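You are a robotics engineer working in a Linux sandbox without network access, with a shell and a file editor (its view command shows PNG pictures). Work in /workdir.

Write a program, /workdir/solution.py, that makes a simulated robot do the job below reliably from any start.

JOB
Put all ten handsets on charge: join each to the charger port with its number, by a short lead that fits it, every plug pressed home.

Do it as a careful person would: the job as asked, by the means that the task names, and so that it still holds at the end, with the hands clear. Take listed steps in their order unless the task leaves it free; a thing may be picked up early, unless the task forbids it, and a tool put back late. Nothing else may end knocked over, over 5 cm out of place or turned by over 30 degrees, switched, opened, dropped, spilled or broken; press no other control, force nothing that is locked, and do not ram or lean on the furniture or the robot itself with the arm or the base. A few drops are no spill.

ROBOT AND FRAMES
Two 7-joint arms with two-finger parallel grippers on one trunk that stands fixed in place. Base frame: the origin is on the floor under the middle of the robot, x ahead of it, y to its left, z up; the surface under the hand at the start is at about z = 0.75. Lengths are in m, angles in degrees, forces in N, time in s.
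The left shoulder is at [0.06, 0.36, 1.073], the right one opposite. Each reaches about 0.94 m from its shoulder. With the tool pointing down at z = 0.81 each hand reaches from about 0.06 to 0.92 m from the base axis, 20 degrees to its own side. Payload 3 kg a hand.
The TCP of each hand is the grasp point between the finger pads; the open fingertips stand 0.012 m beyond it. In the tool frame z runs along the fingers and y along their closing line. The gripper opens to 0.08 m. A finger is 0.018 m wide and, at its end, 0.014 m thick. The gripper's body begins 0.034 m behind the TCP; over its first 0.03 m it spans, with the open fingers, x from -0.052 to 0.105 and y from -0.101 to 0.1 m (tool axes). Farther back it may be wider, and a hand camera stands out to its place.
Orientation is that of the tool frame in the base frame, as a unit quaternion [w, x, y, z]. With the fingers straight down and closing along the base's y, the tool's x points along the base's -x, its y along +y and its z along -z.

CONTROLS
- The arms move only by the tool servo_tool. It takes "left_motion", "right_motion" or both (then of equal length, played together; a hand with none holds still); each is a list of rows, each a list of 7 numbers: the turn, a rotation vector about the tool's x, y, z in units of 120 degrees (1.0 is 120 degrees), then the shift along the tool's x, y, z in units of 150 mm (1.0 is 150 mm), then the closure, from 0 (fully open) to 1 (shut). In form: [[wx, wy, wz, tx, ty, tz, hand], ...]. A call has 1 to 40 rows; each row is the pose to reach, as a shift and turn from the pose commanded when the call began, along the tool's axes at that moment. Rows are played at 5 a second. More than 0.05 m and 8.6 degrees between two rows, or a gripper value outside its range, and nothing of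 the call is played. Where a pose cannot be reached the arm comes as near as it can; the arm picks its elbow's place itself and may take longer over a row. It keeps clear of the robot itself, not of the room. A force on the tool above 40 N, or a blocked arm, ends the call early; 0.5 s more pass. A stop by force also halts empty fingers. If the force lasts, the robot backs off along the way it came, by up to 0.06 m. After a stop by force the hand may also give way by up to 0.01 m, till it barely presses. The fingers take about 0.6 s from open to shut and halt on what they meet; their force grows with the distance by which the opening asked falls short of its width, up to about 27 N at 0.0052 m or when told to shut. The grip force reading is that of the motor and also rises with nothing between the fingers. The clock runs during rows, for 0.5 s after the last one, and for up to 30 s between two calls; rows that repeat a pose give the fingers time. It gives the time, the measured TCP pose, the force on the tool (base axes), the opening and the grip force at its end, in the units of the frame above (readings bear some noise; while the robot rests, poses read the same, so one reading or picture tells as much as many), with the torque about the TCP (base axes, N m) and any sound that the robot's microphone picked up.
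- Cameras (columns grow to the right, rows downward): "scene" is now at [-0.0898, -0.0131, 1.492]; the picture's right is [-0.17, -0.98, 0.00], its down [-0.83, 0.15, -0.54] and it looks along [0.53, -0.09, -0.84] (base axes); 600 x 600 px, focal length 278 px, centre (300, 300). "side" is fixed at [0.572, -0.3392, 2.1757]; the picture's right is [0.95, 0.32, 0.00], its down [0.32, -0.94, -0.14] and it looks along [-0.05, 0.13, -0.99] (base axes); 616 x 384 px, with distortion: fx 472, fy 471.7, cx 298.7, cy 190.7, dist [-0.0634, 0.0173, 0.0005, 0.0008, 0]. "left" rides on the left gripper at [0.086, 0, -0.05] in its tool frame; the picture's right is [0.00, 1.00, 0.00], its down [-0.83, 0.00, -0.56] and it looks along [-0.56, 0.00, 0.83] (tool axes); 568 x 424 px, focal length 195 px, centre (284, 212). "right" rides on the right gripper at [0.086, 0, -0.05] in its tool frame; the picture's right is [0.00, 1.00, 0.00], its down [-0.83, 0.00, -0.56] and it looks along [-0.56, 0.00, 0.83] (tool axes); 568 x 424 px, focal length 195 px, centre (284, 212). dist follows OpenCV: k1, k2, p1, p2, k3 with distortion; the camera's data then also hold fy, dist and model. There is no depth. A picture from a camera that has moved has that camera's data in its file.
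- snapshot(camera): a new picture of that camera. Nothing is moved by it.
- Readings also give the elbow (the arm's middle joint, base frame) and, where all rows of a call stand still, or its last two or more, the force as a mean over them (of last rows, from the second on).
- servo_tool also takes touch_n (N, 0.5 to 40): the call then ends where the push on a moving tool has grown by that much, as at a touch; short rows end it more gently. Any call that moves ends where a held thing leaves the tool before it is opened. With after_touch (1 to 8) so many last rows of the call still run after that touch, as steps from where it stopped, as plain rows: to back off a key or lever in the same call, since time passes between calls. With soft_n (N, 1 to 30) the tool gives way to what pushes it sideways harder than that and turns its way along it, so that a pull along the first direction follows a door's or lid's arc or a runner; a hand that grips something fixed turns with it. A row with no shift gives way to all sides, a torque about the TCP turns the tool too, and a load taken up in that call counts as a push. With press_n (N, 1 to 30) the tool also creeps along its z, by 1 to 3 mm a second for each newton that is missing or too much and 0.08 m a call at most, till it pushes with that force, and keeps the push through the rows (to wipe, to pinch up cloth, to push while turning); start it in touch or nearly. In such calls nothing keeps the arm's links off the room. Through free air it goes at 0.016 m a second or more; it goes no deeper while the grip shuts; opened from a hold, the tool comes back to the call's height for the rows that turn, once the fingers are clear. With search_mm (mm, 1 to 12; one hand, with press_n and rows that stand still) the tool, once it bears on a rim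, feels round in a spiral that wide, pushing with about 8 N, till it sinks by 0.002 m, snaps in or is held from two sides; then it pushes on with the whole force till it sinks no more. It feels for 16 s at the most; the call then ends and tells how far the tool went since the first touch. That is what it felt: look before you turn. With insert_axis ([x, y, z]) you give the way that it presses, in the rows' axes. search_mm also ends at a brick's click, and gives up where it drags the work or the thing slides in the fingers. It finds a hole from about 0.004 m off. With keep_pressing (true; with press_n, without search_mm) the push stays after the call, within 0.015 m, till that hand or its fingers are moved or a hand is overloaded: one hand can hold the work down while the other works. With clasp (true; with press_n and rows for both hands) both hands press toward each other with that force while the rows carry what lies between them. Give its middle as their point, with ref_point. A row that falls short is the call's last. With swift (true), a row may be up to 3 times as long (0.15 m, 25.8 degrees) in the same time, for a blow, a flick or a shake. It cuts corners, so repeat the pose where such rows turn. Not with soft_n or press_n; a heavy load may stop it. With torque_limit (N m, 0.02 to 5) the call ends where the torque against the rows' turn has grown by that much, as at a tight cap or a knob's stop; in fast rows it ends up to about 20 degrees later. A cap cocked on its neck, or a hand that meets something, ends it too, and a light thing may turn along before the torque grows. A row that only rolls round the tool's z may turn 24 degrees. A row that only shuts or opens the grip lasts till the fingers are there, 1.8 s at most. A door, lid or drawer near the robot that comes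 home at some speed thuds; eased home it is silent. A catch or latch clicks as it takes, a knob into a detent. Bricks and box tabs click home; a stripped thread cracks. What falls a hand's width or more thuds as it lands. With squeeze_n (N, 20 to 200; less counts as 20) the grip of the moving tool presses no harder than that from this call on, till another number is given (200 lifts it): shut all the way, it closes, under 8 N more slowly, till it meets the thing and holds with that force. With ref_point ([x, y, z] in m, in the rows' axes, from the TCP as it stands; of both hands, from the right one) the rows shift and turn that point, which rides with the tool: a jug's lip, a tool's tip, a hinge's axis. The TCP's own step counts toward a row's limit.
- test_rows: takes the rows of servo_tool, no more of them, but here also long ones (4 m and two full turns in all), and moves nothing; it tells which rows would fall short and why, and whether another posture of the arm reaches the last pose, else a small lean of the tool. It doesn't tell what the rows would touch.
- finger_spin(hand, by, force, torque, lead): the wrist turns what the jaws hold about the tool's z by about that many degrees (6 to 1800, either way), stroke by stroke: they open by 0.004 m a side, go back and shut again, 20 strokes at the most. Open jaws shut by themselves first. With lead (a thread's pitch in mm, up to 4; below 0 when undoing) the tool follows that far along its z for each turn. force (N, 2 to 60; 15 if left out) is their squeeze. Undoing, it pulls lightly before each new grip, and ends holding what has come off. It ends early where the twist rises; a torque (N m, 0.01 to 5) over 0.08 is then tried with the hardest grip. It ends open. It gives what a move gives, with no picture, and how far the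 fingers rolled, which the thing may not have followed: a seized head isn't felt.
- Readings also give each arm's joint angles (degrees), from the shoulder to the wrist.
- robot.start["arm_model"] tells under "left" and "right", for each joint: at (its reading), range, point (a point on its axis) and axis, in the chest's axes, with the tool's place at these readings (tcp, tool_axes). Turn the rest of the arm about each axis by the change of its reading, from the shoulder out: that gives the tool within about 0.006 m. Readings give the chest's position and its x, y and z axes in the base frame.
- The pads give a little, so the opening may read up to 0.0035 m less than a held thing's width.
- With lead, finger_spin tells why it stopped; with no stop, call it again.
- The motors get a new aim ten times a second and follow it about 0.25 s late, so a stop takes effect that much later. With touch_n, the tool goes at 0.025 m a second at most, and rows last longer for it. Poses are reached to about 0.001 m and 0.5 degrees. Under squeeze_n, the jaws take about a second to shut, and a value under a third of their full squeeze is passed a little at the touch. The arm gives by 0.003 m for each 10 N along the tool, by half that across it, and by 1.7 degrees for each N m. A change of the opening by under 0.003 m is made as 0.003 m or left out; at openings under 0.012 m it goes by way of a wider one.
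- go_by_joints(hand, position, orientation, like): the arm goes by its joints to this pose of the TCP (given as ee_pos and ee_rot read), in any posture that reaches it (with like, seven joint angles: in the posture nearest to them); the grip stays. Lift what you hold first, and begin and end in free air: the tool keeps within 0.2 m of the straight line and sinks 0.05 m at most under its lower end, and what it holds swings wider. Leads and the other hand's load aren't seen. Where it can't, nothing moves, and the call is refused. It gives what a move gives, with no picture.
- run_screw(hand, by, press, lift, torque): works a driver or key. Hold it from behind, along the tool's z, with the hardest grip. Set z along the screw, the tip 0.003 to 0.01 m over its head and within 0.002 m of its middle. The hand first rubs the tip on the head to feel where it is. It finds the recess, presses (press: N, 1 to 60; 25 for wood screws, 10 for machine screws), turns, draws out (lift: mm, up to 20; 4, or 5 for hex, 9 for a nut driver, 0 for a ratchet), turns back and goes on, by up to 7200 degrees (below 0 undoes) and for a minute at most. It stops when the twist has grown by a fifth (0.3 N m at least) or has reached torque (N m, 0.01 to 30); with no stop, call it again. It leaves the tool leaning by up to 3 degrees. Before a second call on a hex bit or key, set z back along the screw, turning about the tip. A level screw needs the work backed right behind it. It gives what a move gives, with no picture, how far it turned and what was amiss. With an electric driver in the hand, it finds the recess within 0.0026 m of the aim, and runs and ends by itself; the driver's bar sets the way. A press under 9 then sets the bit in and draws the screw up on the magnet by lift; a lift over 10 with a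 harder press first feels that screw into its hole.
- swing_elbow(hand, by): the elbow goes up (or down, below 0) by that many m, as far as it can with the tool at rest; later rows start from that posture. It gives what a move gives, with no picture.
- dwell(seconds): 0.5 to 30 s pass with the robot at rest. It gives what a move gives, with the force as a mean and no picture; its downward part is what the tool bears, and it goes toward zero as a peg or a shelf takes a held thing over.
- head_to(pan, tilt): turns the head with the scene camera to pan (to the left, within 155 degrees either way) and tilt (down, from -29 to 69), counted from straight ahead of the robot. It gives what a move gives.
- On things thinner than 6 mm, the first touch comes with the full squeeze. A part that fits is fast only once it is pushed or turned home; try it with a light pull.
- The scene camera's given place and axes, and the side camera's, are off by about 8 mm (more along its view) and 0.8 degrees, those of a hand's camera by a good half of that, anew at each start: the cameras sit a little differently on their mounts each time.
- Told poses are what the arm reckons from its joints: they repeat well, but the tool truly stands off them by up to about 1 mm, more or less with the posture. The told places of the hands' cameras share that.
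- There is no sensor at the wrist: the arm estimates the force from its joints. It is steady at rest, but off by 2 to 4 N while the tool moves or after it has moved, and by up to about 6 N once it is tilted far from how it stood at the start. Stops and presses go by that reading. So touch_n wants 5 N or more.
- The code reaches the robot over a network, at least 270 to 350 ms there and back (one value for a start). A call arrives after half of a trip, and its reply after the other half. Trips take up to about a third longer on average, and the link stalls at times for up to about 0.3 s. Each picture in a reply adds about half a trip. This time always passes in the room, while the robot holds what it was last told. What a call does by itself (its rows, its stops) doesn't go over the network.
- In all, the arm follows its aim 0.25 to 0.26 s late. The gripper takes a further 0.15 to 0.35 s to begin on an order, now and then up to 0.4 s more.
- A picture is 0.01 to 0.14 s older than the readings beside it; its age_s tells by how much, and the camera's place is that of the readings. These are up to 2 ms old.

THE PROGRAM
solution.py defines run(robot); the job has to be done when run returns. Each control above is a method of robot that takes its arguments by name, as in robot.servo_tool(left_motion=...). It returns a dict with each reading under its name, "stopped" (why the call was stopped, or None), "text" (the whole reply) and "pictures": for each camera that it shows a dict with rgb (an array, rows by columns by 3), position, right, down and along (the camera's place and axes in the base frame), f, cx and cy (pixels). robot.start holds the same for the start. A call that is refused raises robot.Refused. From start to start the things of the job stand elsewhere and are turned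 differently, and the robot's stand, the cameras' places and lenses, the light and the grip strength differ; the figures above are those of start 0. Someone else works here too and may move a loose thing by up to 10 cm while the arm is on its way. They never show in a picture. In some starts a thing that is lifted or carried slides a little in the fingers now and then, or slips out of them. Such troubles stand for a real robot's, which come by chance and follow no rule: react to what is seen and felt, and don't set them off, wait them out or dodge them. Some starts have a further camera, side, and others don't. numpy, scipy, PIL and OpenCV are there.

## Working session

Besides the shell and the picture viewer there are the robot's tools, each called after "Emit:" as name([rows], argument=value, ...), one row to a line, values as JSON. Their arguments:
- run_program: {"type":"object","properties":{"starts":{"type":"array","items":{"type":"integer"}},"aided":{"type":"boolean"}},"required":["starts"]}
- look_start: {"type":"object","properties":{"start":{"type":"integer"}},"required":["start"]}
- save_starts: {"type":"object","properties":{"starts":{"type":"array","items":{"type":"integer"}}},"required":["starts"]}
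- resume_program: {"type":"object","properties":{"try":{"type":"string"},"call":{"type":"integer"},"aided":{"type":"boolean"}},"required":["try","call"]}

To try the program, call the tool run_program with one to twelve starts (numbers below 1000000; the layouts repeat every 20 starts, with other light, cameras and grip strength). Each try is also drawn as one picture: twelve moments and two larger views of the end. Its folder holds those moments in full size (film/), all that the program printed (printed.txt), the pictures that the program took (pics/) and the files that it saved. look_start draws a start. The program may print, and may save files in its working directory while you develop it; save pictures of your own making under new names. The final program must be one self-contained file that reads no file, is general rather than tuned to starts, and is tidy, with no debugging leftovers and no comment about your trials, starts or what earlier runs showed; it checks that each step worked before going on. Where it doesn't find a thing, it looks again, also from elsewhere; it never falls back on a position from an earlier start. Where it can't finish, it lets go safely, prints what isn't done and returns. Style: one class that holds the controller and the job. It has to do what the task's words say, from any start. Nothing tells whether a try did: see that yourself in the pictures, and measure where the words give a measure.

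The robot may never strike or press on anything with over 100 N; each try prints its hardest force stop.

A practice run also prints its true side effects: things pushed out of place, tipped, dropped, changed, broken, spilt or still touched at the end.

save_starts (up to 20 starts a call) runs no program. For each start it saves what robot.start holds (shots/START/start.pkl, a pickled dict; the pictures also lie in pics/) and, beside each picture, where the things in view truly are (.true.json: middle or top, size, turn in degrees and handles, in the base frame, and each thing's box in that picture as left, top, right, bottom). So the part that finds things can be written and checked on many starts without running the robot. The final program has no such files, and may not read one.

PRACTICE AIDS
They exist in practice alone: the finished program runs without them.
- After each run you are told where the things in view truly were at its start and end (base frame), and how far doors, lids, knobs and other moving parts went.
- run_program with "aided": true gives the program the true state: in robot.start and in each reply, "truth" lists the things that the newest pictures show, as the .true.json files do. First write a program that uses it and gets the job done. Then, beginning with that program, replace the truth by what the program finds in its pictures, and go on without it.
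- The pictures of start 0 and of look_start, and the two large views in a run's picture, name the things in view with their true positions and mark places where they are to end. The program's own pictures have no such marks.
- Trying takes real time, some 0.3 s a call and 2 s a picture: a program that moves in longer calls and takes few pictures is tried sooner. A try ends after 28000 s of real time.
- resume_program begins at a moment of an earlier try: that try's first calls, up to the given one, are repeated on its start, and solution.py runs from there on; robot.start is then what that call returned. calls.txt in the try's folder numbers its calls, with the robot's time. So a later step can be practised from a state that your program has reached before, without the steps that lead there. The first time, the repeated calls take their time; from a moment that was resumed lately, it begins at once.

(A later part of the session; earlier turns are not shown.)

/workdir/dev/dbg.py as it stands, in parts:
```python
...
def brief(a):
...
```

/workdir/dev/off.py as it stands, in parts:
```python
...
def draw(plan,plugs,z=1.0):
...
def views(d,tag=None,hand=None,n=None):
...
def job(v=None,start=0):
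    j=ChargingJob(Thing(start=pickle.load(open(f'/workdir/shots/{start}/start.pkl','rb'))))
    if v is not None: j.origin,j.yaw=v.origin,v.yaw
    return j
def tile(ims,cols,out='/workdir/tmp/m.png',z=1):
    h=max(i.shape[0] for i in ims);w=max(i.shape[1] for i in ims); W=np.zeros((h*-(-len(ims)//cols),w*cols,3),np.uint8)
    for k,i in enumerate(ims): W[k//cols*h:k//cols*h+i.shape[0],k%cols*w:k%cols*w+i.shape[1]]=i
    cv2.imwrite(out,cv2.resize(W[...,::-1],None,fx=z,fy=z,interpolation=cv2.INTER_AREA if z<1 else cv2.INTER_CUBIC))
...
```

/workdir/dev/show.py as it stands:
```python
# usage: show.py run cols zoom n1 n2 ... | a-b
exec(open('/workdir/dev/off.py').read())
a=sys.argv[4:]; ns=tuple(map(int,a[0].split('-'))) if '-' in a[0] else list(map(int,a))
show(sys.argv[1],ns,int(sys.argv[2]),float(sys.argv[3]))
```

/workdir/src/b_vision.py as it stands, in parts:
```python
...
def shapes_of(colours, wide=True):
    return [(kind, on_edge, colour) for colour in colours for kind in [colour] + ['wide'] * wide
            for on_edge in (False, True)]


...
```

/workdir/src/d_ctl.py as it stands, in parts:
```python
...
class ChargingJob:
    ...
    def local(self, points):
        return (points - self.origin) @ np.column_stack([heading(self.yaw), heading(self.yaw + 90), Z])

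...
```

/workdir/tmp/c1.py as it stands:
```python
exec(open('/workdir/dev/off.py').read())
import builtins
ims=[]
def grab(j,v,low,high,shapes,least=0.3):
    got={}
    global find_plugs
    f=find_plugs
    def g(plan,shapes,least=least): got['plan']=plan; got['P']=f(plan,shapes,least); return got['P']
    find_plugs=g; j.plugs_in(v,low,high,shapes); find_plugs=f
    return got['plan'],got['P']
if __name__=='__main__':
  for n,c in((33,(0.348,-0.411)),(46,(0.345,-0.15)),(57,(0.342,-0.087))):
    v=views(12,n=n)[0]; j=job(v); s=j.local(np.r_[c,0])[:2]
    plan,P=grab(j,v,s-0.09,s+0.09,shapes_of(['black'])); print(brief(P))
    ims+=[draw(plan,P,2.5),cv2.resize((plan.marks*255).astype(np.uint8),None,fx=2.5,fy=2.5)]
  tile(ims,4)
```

Emit:
run_program(starts=[0], aided=true)

```text
start 0: the program ran to its end; ended at 244 s after 133 calls; force stops 0; side effects: none; picture: runs/013_start0/film.png
truly, at the start (base frame, m): short white lead middle [0.637, 0.218, 0.752]; wide white plug middle [0.585, 0.145, 0.754], turned -2.0 degrees; narrow white plug middle [0.627, 0.15, 0.753], turned 107.0 degrees; short black lead middle [0.364, -0.5, 0.752]; wide black plug middle [0.348, -0.411, 0.754], turned 87.0 degrees; round-pin black plug middle [0.39, -0.414, 0.754], turned -109.0 degrees; short white lead middle [0.52, 0.238, 0.752]; wide white plug middle [0.5, 0.15, 0.754], turned -89.0 degrees; narrow white plug middle [0.542, 0.151, 0.753], turned 93.0 degrees; short white lead middle [0.38, 0.23, 0.756]; wide white plug middle [0.338, 0.153, 0.754], turned -105.0 degrees; narrow white plug middle [0.378, 0.142, 0.753], turned -79.0 degrees; short black lead middle [0.67, -0.495, 0.752]; wide black plug middle [0.67, -0.404, 0.754], turned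 77.0 degrees; round-pin black plug middle [0.711, -0.414, 0.754], turned -118.0 degrees; short white lead middle [0.57, -0.426, 0.752]
truly, at the end (base frame, m): short white lead middle [0.637, 0.218, 0.752]; wide white plug middle [0.585, 0.145, 0.754], turned -2.0 degrees; narrow white plug middle [0.627, 0.15, 0.753], turned 107.0 degrees; short black lead middle [0.512, -0.265, 0.885]; wide black plug middle [0.482, -0.236, 0.789], turned -89.0 degrees; round-pin black plug middle [0.558, -0.236, 0.884], turned -180.0 degrees; short white lead middle [0.52, 0.238, 0.752]; wide white plug middle [0.5, 0.15, 0.754], turned -89.0 degrees; narrow white plug middle [0.542, 0.151, 0.753], turned 93.0 degrees; short white lead middle [0.38, 0.23, 0.756]; wide white plug middle [0.338, 0.153, 0.754], turned -105.0 degrees; narrow white plug middle [0.378, 0.142, 0.753], turned -80.0 degrees; short black lead middle [0.67, -0.495, 0.752]; wide black plug middle [0.67, -0.404, 0.754], turned 77.0 degrees; round-pin black plug middle [0.711, -0.414, 0.754], turned -118.0 degrees; short white lead middle [0.57, -0.426, 0.752]
```

```bash
cd /workdir && sed -n '38,300p' runs/013_start0/log.txt | grep -v snaps | cut -c1-170 | sed 's/servo //; s/ F=\[[^]]*\]//'; python3 dev/show.py 13 4 0.8 36-75
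```

```text
>>>> scan [right front]
#29 t=66.7 r=48 right=13 | p=[0.4745, -0.3843, 0.9345] w=0.0319 q=[-9, 0, 6, 137, -1, 62, -2] 
<<<< scan [<w white edge 0.90 (0.5533,-0.3456) 90 c8> <b black 0.90 (0.3908,-0.4029) 86 c45> <w wide 0.89 (0.3781,-0.3103) 111 c45> <b black edge 0.89 (0.5472,-0.4101) 95
<<< choose_plug [right front <b wide 0.83 (0.3488,-0.4020) 86 c45>] [None None]
>>> fetch [<b wide 0.83 (0.3488,-0.4020) 86 c45>]
>>>> look_closely [left <b wide 0.83 (0.3488,-0.4020) 86 c45> [[ 0.3482 -0.4119  0.7649] R(yaw 86 z [-0.01 -0.26 -0.97])]]
#31 t=74.3 r=56 right=11 | p=[0.3595, -0.4008, 1.3987] w=0.0319 q=[-1, -34, -3, 101, -2, 113, -55] 
#32 t=81.0 r=58 left_=25 | p=[0.3442, -0.4119, 0.8403] w=0.0316 q=[58, 63, 18, 59, -12, 46, -21] 
<<<< look_closely <b wide 0.87 (0.3481,-0.4001) 86 c15> [None None]
#34 t=83.9 r=61 left_=4 | p=[0.3471, -0.4099, 0.7778] w=0.0316 q=[59, 71, 17, 55, -12, 42, -22] 
#35 t=85.6 r=62 left_=4 | p=[0.3479, -0.4096, 0.7648] w=0.0316 q=[59, 72, 17, 54, -12, 42, -22] 
#36 t=87.0 r=63 left_=1 | p=[0.3479, -0.4096, 0.7649] w=0.0152 q=[59, 72, 17, 54, -12, 42, -22] 
#37 t=94.5 r=72 left_=33 | p=[0.3723, 0.0542, 1.0601] w=0.0152 q=[21, -11, 25, 129, -2, 74, -204] 
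    TRUTH wide bl [0.373, 0.056, 1.049] y-39.0 t90; round-p [0.344, 0.053, 0.778] y138.0 t19;
    TRUTH wide bl [0.373, 0.056, 1.049] y-39.0 t90; round-p [0.342, 0.069, 0.776] y149.0 t13;
#40 t=99.8 r=79 left_=15 | p=[0.3479, -0.1466, 0.766] w=0.0152 q=[40, 43, 23, 105, -24, 52, -174] 
#43 t=102.5 r=82 left_=1 | p=[0.348, -0.1466, 0.7661] w=0.0322 q=[40, 43, 23, 105, -24, 52, -174] 
>>> choose_plug [black]
>>>> scan [front]
#44 t=109.1 r=86 left_=28 | p=[0.3557, 0.2782, 1.3254] w=0.0322 q=[0, -39, 10, 116, 4, 104, -86] 
#45 t=111.2 r=87 left_=6 | p=[0.36, 0.4001, 1.3989] w=0.0322 q=[-16, -34, 5, 101, 3, 113, -61] 
#46 t=114.9 r=89 right=14 | p=[0.4452, -0.0741, 0.9431] w=0.0319 q=[-1, 9, 34, 127, 6, 62, 30] 
<<<< scan [<b wide 0.90 (0.3459,-0.1579) 252 c45> <b black edge 0.89 (0.3311,0.0901) 137 c45> <w white 0.84 (0.3349,0.1451) 253 c6> <w white 0.78 (0.3752,0.1308) 254 c9>]
<<< choose_plug [front <b wide 0.90 (0.3459,-0.1579) 252 c45>] [None None]
>>> pick [right <b wide 0.90 (0.3459,-0.1579) 252 c45> 1.090]
>>>> look_closely [right <b wide 0.90 (0.3459,-0.1579) 252 c45> [[ 0.3453 -0.1598  0.763 ] R(yaw -107 z [ 0.  0. -1.])]]
#48 t=121.2 r=94 right=18 | p=[0.3459, -0.1594, 0.8384] w=0.0319 q=[3, -2, 33, 165, 3, 16, -40] 
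<<<< look_closely <b wide 0.64 (0.3471,-0.1525) 251 c9> [None None]
#50 t=123.7 r=96 right=4 | p=[0.3466, -0.1536, 0.7747] w=0.0319 q=[15, 15, 13, 160, -35, 6, -10] 
#51 t=125.4 r=97 right=4 | p=[0.3458, -0.1551, 0.7624] w=0.0319 q=[19, 18, 8, 159, -38, 4, -7] 
#52 t=126.9 r=98 right=1 | p=[0.3458, -0.1551, 0.7624] w=0.0152 q=[19, 18, 8, 159, -38, 4, -7] 
<<< pick None [None <held wide face [-0.0028  0.      0.0084] w 0.0152>]
>> hand_over [right [0.3918 0.     1.06  ] [-1. -0. -0.] 20 ]
#53 t=131.7 r=104 right=19 | p=[0.3921, -0.0086, 1.065] w=0.0152 q=[26, -19, 14, 148, 69, 41, -101] 
    TRUTH wide bl [0.392, 0.003, 1.066] y-91.0 t40; round-p [0.386, 0.116, 0.834] y103.0 t10;
    TRUTH wide bl [0.392, 0.003, 1.066] y-91.0 t40; round-p [0.387, 0.103, 0.83] y102.0 t8;
#56 t=135.7 r=110 left_=10 | p=[0.4344, 0.0871, 1.1483] w=0.0322 q=[-11, -42, 37, 150, 79, 50, -12] 
    TRUTH wide bl [0.392, 0.003, 1.065] y-91.0 t40; round-p [0.388, 0.068, 0.821] y104.0 t4;
    TRUTH wide bl [0.392, 0.003, 1.065] y-91.0 t40; round-p [0.388, 0.066, 0.821] y104.0 t4;
    TRUTH wide bl [0.392, 0.003, 1.065] y-91.0 t40; round-p [0.388, 0.065, 0.821] y104.0 t4;
#60 t=139.9 r=116 left_=8 | p=[0.3882, 0.0242, 1.086] w=0.0322 q=[-4, -40, 49, 153, 93, 37, -15] 
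    TRUTH wide bl [0.392, 0.003, 1.065] y-91.0 t40; round-p [0.367, 0.056, 0.821] y159.0 t5;
    TRUTH wide bl [0.392, 0.003, 1.065] y-91.0 t40; round-p [0.36, 0.054, 0.822] y146.0 t4;
    TRUTH wide bl [0.392, 0.003, 1.065] y-91.0 t40; round-p [0.356, 0.054, 0.822] y152.0 t4;
#64 t=143.1 r=123 left_=3 | p=[0.3876, 0.0156, 1.0774] w=0.0322 q=[-5, -38, 51, 153, 96, 35, -17] 
    TRUTH wide bl [0.392, 0.003, 1.065] y-91.0 t40; round-p [0.353, 0.037, 0.813] y143.0 t3;
    TRUTH wide bl [0.392, 0.003, 1.065] y-91.0 t40; round-p [0.354, 0.033, 0.814] y145.0 t4;
    TRUTH wide bl [0.392, 0.003, 1.065] y-91.0 t40; round-p [0.354, 0.031, 0.814] y146.0 t5;
#68 t=146.8 r=131 left_=1 | p=[0.3876, 0.0153, 1.0778] w=0.0074 q=[-5, -38, 51, 153, 96, 35, -17] 
#69 t=148.3 r=133 right=1 | p=[0.3923, -0.008, 1.0652] w=0.0322 q=[26, -19, 14, 147, 68, 41, -100] 
    TRUTH wide bl [0.392, 0.004, 1.064] y-90.0 t43; round-p [0.349, 0.021, 0.818] y164.0 t5;
    TRUTH wide bl [0.392, 0.004, 1.064] y-90.0 t43; round-p [0.348, 0.02, 0.818] y165.0 t5;
    TRUTH wide bl [0.392, 0.004, 1.064] y-90.0 t43; round-p [0.348, 0.02, 0.818] y165.0 t5;
#73 t=151.8 r=141 right=5 | p=[0.3924, -0.1291, 1.1402] w=0.0322 q=[16, -37, 4, 151, 53, 61, -96] 
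    TRUTH wide bl [0.392, 0.003, 1.065] y-90.0 t43; round-p [0.348, 0.02, 0.818] y165.0 t5;
    TRUTH wide bl [0.392, 0.004, 1.065] y-90.0 t43; round-p [0.348, 0.02, 0.818] y165.0 t5;
    TRUTH wide bl [0.392, 0.004, 1.065] y-90.0 t43; round-p [0.348, 0.02, 0.818] y165.0 t5;
#77 t=156.4 r=150 right=9 | p=[0.361, -0.4011, 1.3994] w=0.0322 q=[-7, -34, 0, 101, 0, 113, -58] 
    TRUTH wide bl [0.392, 0.003, 1.065] y-89.0 t43; round-p [0.348, 0.02, 0.818] y165.0 t5;
    TRUTH wide bl [0.392, 0.003, 1.065] y-89.0 t43; round-p [0.348, 0.02, 0.818] y165.0 t5;
<< hand_over None [<held wide face [0.0037 0.     0.0237] w 0.0074> None]
#80 t=159.6 r=157 left_=6 | p=[0.3871, -0.0759, 1.0441] w=0.0071 q=[-34, -48, 82, 128, 42, 52, 26] 
    TRUTH wide bl [0.391, -0.076, 1.026] y-90.0 t1; round-p [0.348, -0.034, 0.802] y-178.0 t3;
    TRUTH wide bl [0.391, -0.076, 1.026] y-89.0 t1; round-p [0.348, -0.045, 0.801] y-177.0 t2;
#83 t=164.6 r=167 left_=15 | p=[0.4766, -0.2376, 0.822] w=0.0071 q=[-76, -70, 121, 88, 53, 44, 35] 
    TRUTH wide bl [0.482, -0.237, 0.804] y-89.0 t2;
    TRUTH wide bl [0.481, -0.237, 0.804] y-89.0 t2;
>> press_home [left [ 0.4818 -0.2365  0.779 ] 180]
#86 t=167.1 r=173 left_=2 | p=[0.4769, -0.2366, 0.8161] w=0.0071 q=[-77, -70, 121, 88, 53, 44, 35] 
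#87 t=171.5 r=180 left_=10 press=15 searc=5 | p=[0.4769, -0.2364, 0.807] w=0.0071 q=[-77, -71, 122, 88, 54, 43, 35] STOP stopped in row 10 (left 
#88 t=173.0 r=182 left_=1 | p=[0.4769, -0.2364, 0.807] w=0.0242 q=[-77, -71, 122, 88, 54, 43, 35] 
#89 t=175.8 r=184 left_=9 | p=[0.4065, -0.2367, 0.9946] w=0.0242 q=[-59, -56, 105, 98, 43, 56, 39] 
> plug_in_small [<slot 9>]
>> find_free_end [<slot 9>]
#91 t=179.6 r=187 left_=11 | p=[0.4262, -0.136, 0.9529] w=0.0242 q=[-82, -46, 116, 95, 52, 86, 22] 
<< find_free_end <b black 0.80 (0.3473,-0.0764) 100 c23> [None None]
>> pick [left <b black 0.80 (0.3473,-0.0764) 100 c23> 0.900]
>>> look_closely [left <b black 0.80 (0.3473,-0.0764) 100 c23> [[ 0.347  -0.0744  0.763 ] R(yaw 100 z [ 0. -0. -1.])]]
#93 t=185.2 r=190 left_=19 | p=[0.3463, -0.0736, 0.8387] w=0.0322 q=[-70, -31, 129, 131, 41, 37, -51] 
<<< look_closely <b black 0.86 (0.3466,-0.0759) 100 c5> [None None]
#95 t=188.0 r=192 left_=4 | p=[0.3465, -0.0752, 0.7745] w=0.0322 q=[-78, -39, 139, 128, 52, 32, -58] 
#96 t=189.6 r=193 left_=4 | p=[0.3463, -0.0741, 0.7632] w=0.0322 q=[-79, -40, 140, 127, 54, 31, -60] 
#97 t=191.1 r=194 left_=1 | p=[0.3464, -0.0741, 0.7635] w=0.0102 q=[-78, -40, 140, 127, 53, 31, -59] 
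<< pick None [<held black face [-0.0018  0.      0.0095] w 0.0102> None]
>> hand_over [left [ 0.3618 -0.1365  0.88  ] None 0 ]
#98 t=194.2 r=199 left_=10 | p=[0.3619, -0.129, 0.8846] w=0.0102 q=[-83, -22, 140, 131, 111, 34, -127] 
    TRUTH wide bl [0.482, -0.236, 0.789] y-89.0 t0; round-p [0.362, -0.144, 0.887] y-90.0 t45;
    TRUTH wide bl [0.482, -0.236, 0.789] y-89.0 t0; round-p [0.362, -0.144, 0.887] y-90.0 t45;
#101 t=198.5 r=205 right=11 | p=[0.3616, -0.2109, 0.9814] w=0.0322 q=[26, -32, -17, 169, 52, 46, -118] 
    TRUTH wide bl [0.482, -0.236, 0.789] y-89.0 t0; round-p [0.362, -0.144, 0.887] y-90.0 t45;
    TRUTH wide bl [0.482, -0.236, 0.789] y-89.0 t0; round-p [0.362, -0.144, 0.887] y-90.0 t45;
    TRUTH wide bl [0.482, -0.236, 0.789] y-89.0 t0; round-p [0.362, -0.144, 0.887] y-90.0 t45;
#105 t=202.4 r=211 right=6 | p=[0.3627, -0.1611, 0.9049] w=0.0322 q=[40, -13, -18, 165, 80, 38, -139] 
    TRUTH wide bl [0.482, -0.236, 0.789] y-89.0 t0; round-p [0.362, -0.144, 0.887] y-90.0 t45;
    TRUTH wide bl [0.482, -0.236, 0.789] y-89.0 t0; round-p [0.362, -0.144, 0.887] y-90.0 t45;
    TRUTH wide bl [0.482, -0.236, 0.789] y-89.0 t0; round-p [0.362, -0.144, 0.887] y-90.0 t45;
#109 t=205.7 r=218 right=3 | p=[0.3621, -0.1541, 0.8951] w=0.0322 q=[40, -10, -17, 164, 83, 38, -141] 
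    TRUTH wide bl [0.482, -0.236, 0.789] y-89.0 t0; round-p [0.362, -0.144, 0.887] y-90.0 t45;
    TRUTH wide bl [0.482, -0.236, 0.789] y-89.0 t0; round-p [0.362, -0.144, 0.887] y-90.0 t45;
    TRUTH wide bl [0.482, -0.236, 0.789] y-89.0 t0; round-p [0.362, -0.144, 0.887] y-90.0 t45;
#113 t=209.0 r=224 right=1 | p=[0.3622, -0.1541, 0.8953] w=0.0102 q=[40, -10, -17, 164, 83, 38, -141] 
#114 t=210.5 r=227 left_=1 | p=[0.3618, -0.129, 0.8845] w=0.0322 q=[-83, -22, 140, 131, 111, 34, -127] 
    TRUTH wide bl [0.482, -0.236, 0.789] y-89.0 t0; round-p [0.362, -0.144, 0.887] y-90.0 t45;
    TRUTH wide bl [0.482, -0.236, 0.789] y-89.0 t0; round-p [0.362, -0.144, 0.887] y-90.0 t45;
    TRUTH wide bl [0.482, -0.236, 0.789] y-89.0 t0; round-p [0.362, -0.144, 0.887] y-90.0 t45;
#118 t=214.0 r=234 left_=5 | p=[0.3617, -0.0086, 0.9636] w=0.0322 q=[-85, 11, 134, 150, 85, 21, -120] 
    TRUTH wide bl [0.482, -0.236, 0.789] y-89.0 t0; round-p [0.362, -0.144, 0.887] y-90.0 t45;
    TRUTH wide bl [0.482, -0.236, 0.789] y-89.0 t0; round-p [0.361, -0.144, 0.887] y-90.0 t45;
    TRUTH wide bl [0.482, -0.236, 0.789] y-89.0 t0; round-p [0.362, -0.144, 0.887] y-90.0 t45;
#122 t=220.4 r=247 left_=15 | p=[0.3595, 0.3978, 1.4011] w=0.0322 q=[-129, 43, 154, 99, -20, 119, -29] 
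    TRUTH wide bl [0.482, -0.236, 0.789] y-89.0 t0; round-p [0.362, -0.144, 0.887] y-90.0 t45;
    TRUTH wide bl [0.482, -0.236, 0.789] y-89.0 t0; round-p [0.362, -0.144, 0.887] y-90.0 t45;
#125 t=227.4 r=261 go_by hand=left | p=[0.3605, 0.3992, 1.4002] w=0.0322 q=[-5, -34, -1, 101, 0, 113, -57] 
<< hand_over None [None <held black face [-0.0007  0.      0.0236] w 0.0102>]
#126 t=231.6 r=268 right=16 | p=[0.5576, -0.2373, 0.9528] w=0.0102 q=[11, 3, 3, 133, 0, 43, 14] 
    TRUTH wide bl [0.482, -0.236, 0.789] y-89.0 t0; round-p [0.559, -0.237, 0.94] y-179.0 t1;
    TRUTH wide bl [0.482, -0.236, 0.789] y-89.0 t0; round-p [0.559, -0.237, 0.94] y-179.0 t1;
>> press_home [right [ 0.5578 -0.2366  0.874 ] 180]
#129 t=235.3 r=273 right=8 | p=[0.5568, -0.2362, 0.9116] w=0.0102 q=[11, 8, 3, 135, 0, 37, 14] 
#130 t=239.6 r=281 right=10 press=15 searc=5 | p=[0.5569, -0.2363, 0.8966] w=0.0102 q=[11, 10, 3, 135, -1, 35, 15] STOP stopped in row 10 (right h
#131 t=240.9 r=282 right=1 | p=[0.5568, -0.2364, 0.8966] w=0.0223 q=[11, 10, 3, 135, -1, 35, 15] 
#132 t=243.3 r=284 right=8 | p=[0.6121, -0.2367, 1.0217] w=0.0223 q=[10, 6, 2, 119, 0, 56, 13] 
```

View /workdir/tmp/m.png

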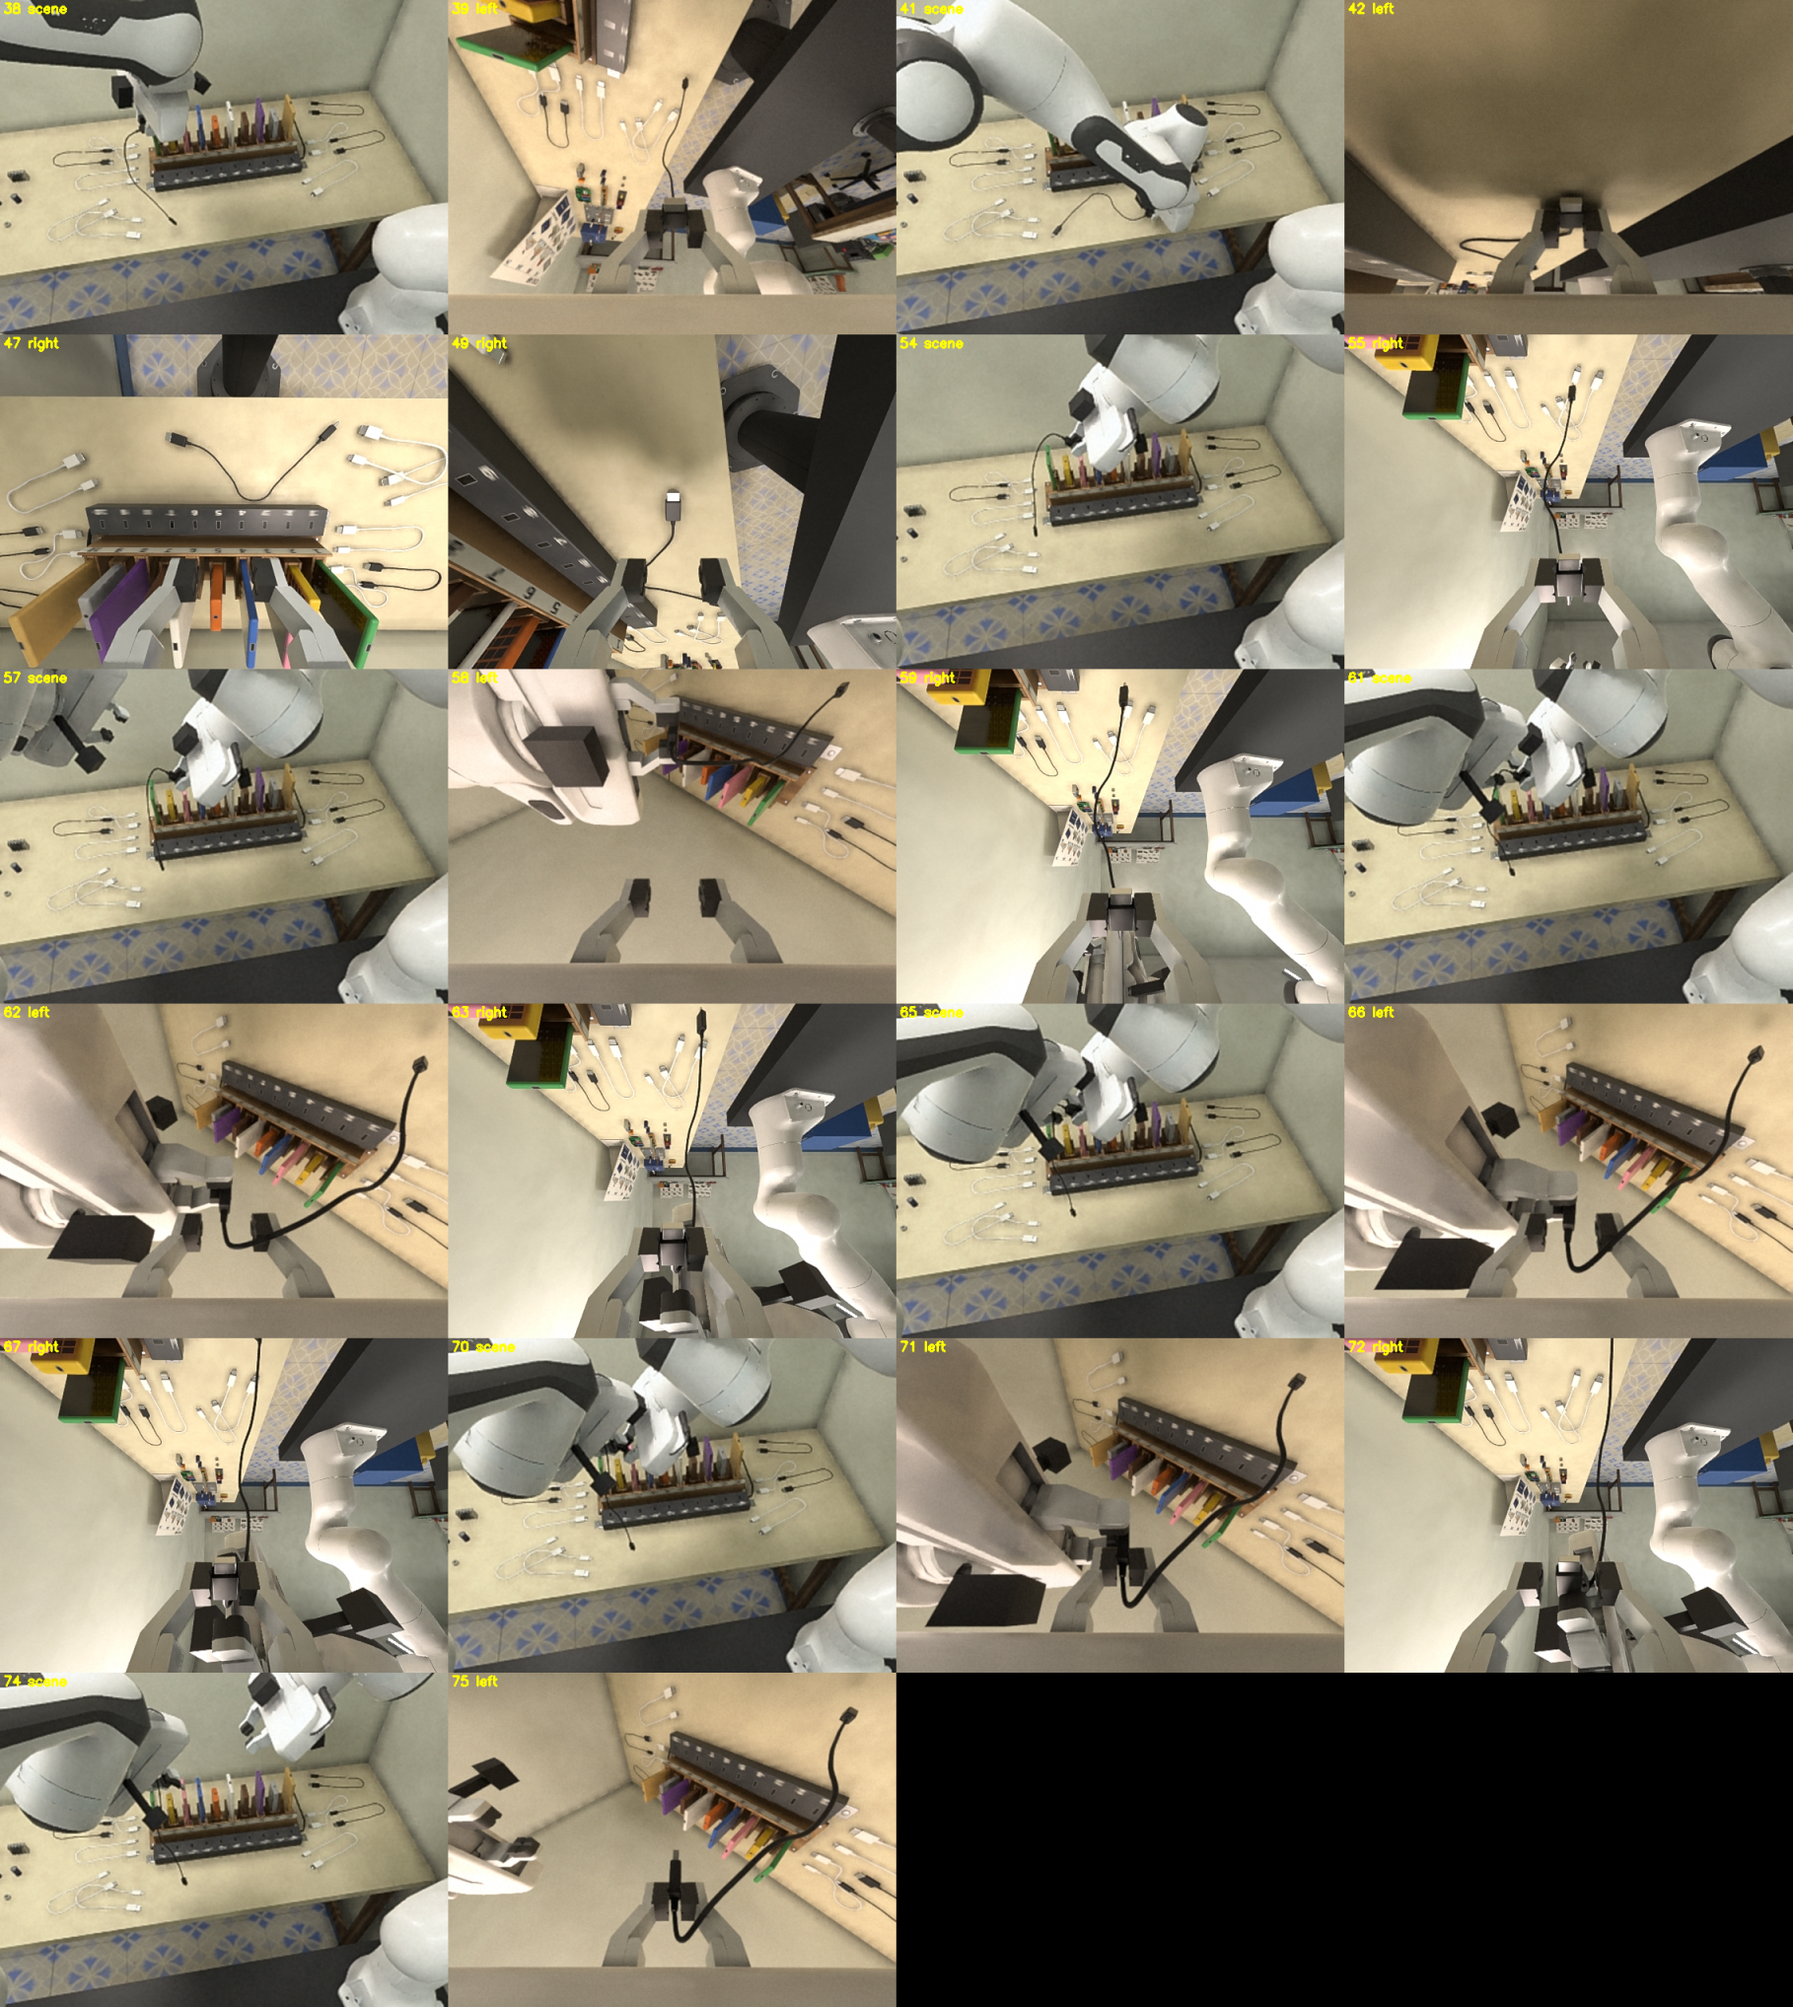

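```bash
cd /workdir && python3 dev/show.py 13 4 0.8 82 85 90 92 94 100 103 107 111 116 120 124 127 128 133; grep -E "^#(87|130) " runs/013_start0/log.txt | cut -c150-900
```

```text
pped in row 10 (left hand): it sank and bears again, or is held from two sides; the commanded pose is now the measured one the left tool went since the first touch: [-0.0001, 0.0001, -0.0076] heard: snap
ed in row 10 (right hand): it sank and bears again, or is held from two sides; the commanded pose is now the measured one the right tool went since the first touch: [0.0002, -0.0002, -0.0068] heard: snap
```

View /workdir/tmp/m.png

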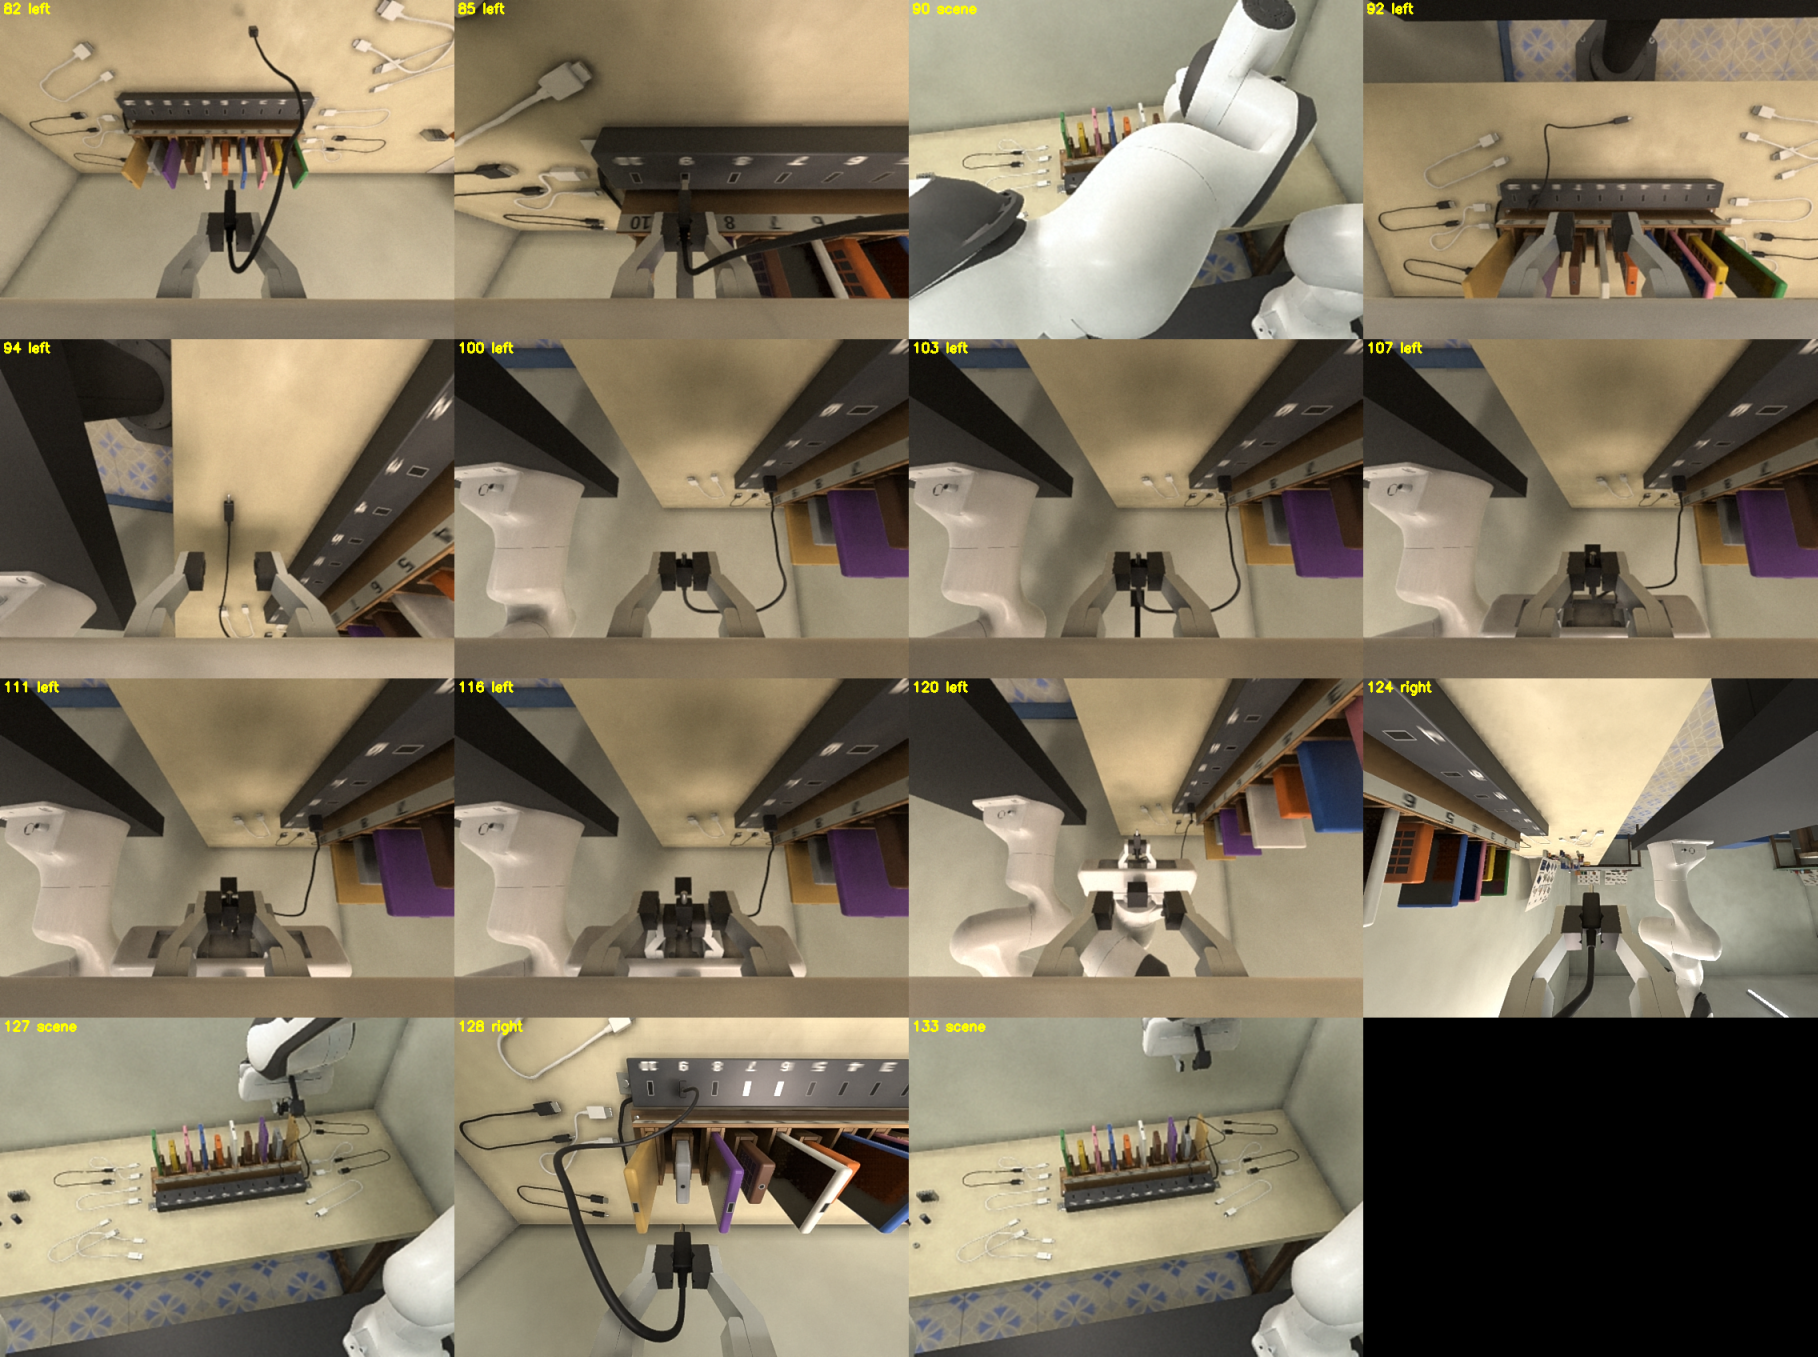

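```bash
cd /workdir && ls runs/013_start0/film; python3 -c "
import cv2,glob
for f in sorted(glob.glob('runs/013_start0/film/*'))[-3:]: print(f,cv2.imread(f).shape)
print(cv2.imread('runs/013_start0/film.png').shape)"
```

```text
00_0s.png
01_31s.png
02_50s.png
03_81s.png
04_100s.png
05_132s.png
06_140s.png
07_157s.png
08_176s.png
09_203s.png
10_214s.png
11_244s.png
runs/013_start0/film/09_203s.png (400, 640, 3)
runs/013_start0/film/10_214s.png (400, 640, 3)
runs/013_start0/film/11_244s.png (400, 640, 3)
(1000, 1280, 3)
```

View /workdir/runs/013_start0/film.png

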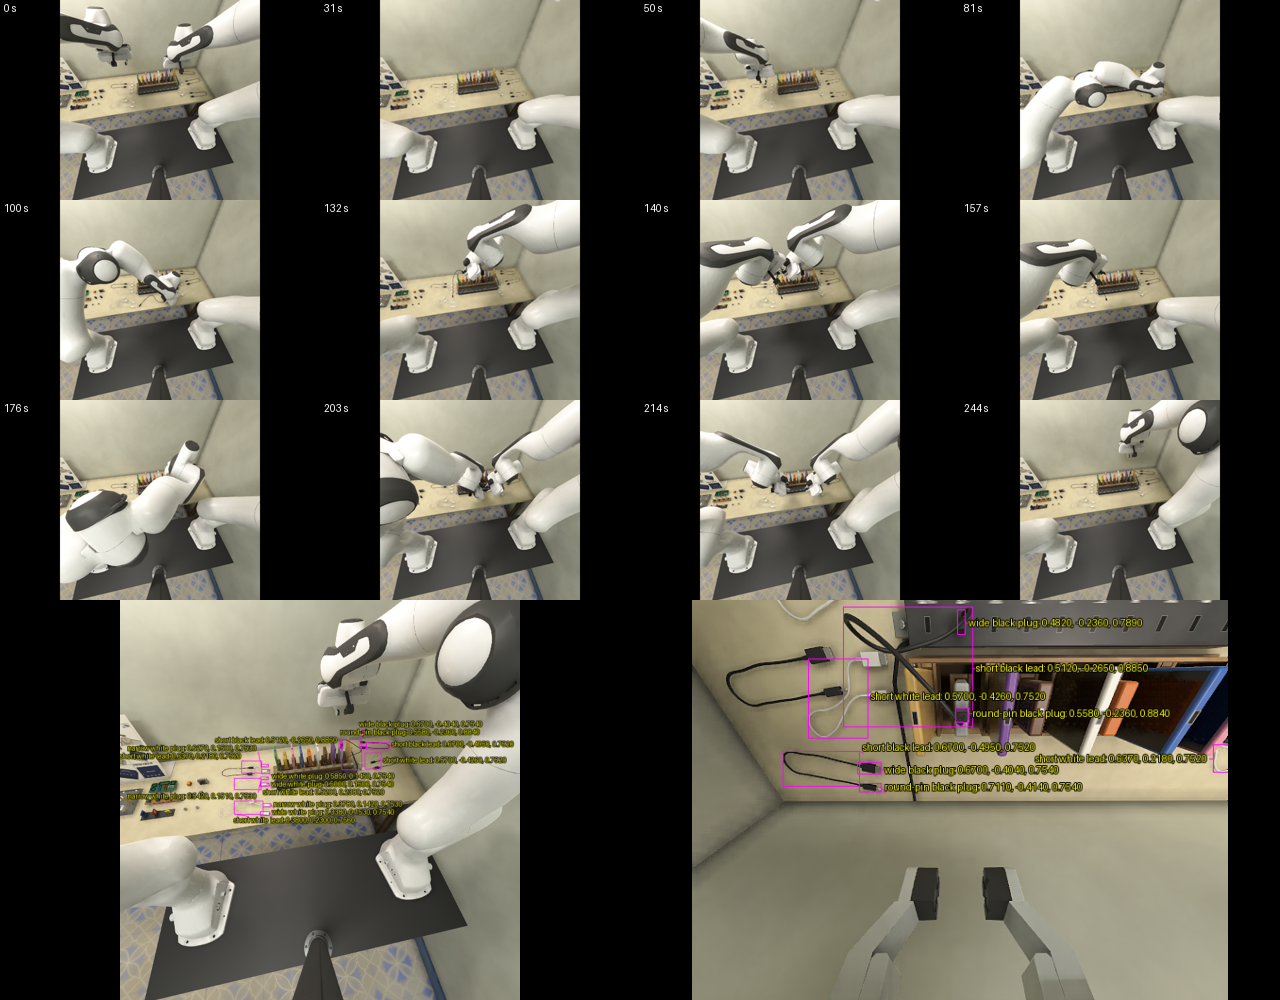

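```bash
cd /workdir && cat > tmp/c2.py <<'EOF'
exec(open('/workdir/tmp/c1.py').read().split("if __name__")[0])
for r,n,c in((13,49,(0.348,-0.147)),(12,57,(0.342,-0.087)),(13,94,(0.349,-0.087))):
    v=views(r,n=n)[0]; j=job(v); s=j.local(np.r_[c,0])[:2]
    plan,P=grab(j,v,s-0.09,s+0.09,shapes_of(['black'])); print(brief(P),[t['centre'] for t in v.truth if 'black plug' in t['name']])
    k=((np.array(c)-plan.low)/0.001).astype(int); print(plan.rgb[k[0],k[1]],plan.rgb[k[0]+14,k[1]],plan.rgb[k[0]+30,k[1]])
    ims+=[draw(plan,P,2.5),cv2.resize((plan.marks*255).astype(np.uint8),None,fx=2.5,fy=2.5)]
tile(ims,4)
EOF
python3 tmp/c2.py
```

```text
[<b wide 0.71 (0.3454,-0.1584) 252 c11> <b black edge 0.41 (0.3748,-0.0977) 55 c8> <b black edge 0.40 (0.3446,-0.1463) 243 c8> <b wide edge 0.34 (0.3451,-0.1442) 81 c0>] [[0.349, -0.147, 0.755], [0.338, 0.085, 0.754], [0.67, -0.404, 0.754], [0.711, -0.414, 0.754]]
[118 109 104] [180 162 128] [229 206 169]
[<b wide 0.76 (0.3403,-0.0979) 261 c11> <b black 0.35 (0.3612,-0.0323) 60 c11>] [[0.343, -0.086, 0.756], [0.4, 0.164, 0.754], [0.67, -0.404, 0.754], [0.711, -0.414, 0.754]]
[104  95  92] [199 181 145] [239 218 179]
[<b black 0.87 (0.3463,-0.0761) 101 c5> <b black edge 0.35 (0.3552,-0.1192) 276 c4>] [[0.482, -0.236, 0.789], [0.349, -0.086, 0.754], [0.67, -0.404, 0.754], [0.711, -0.414, 0.754]]
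[54 48 42] [180 156 115] [195 171 128]
```

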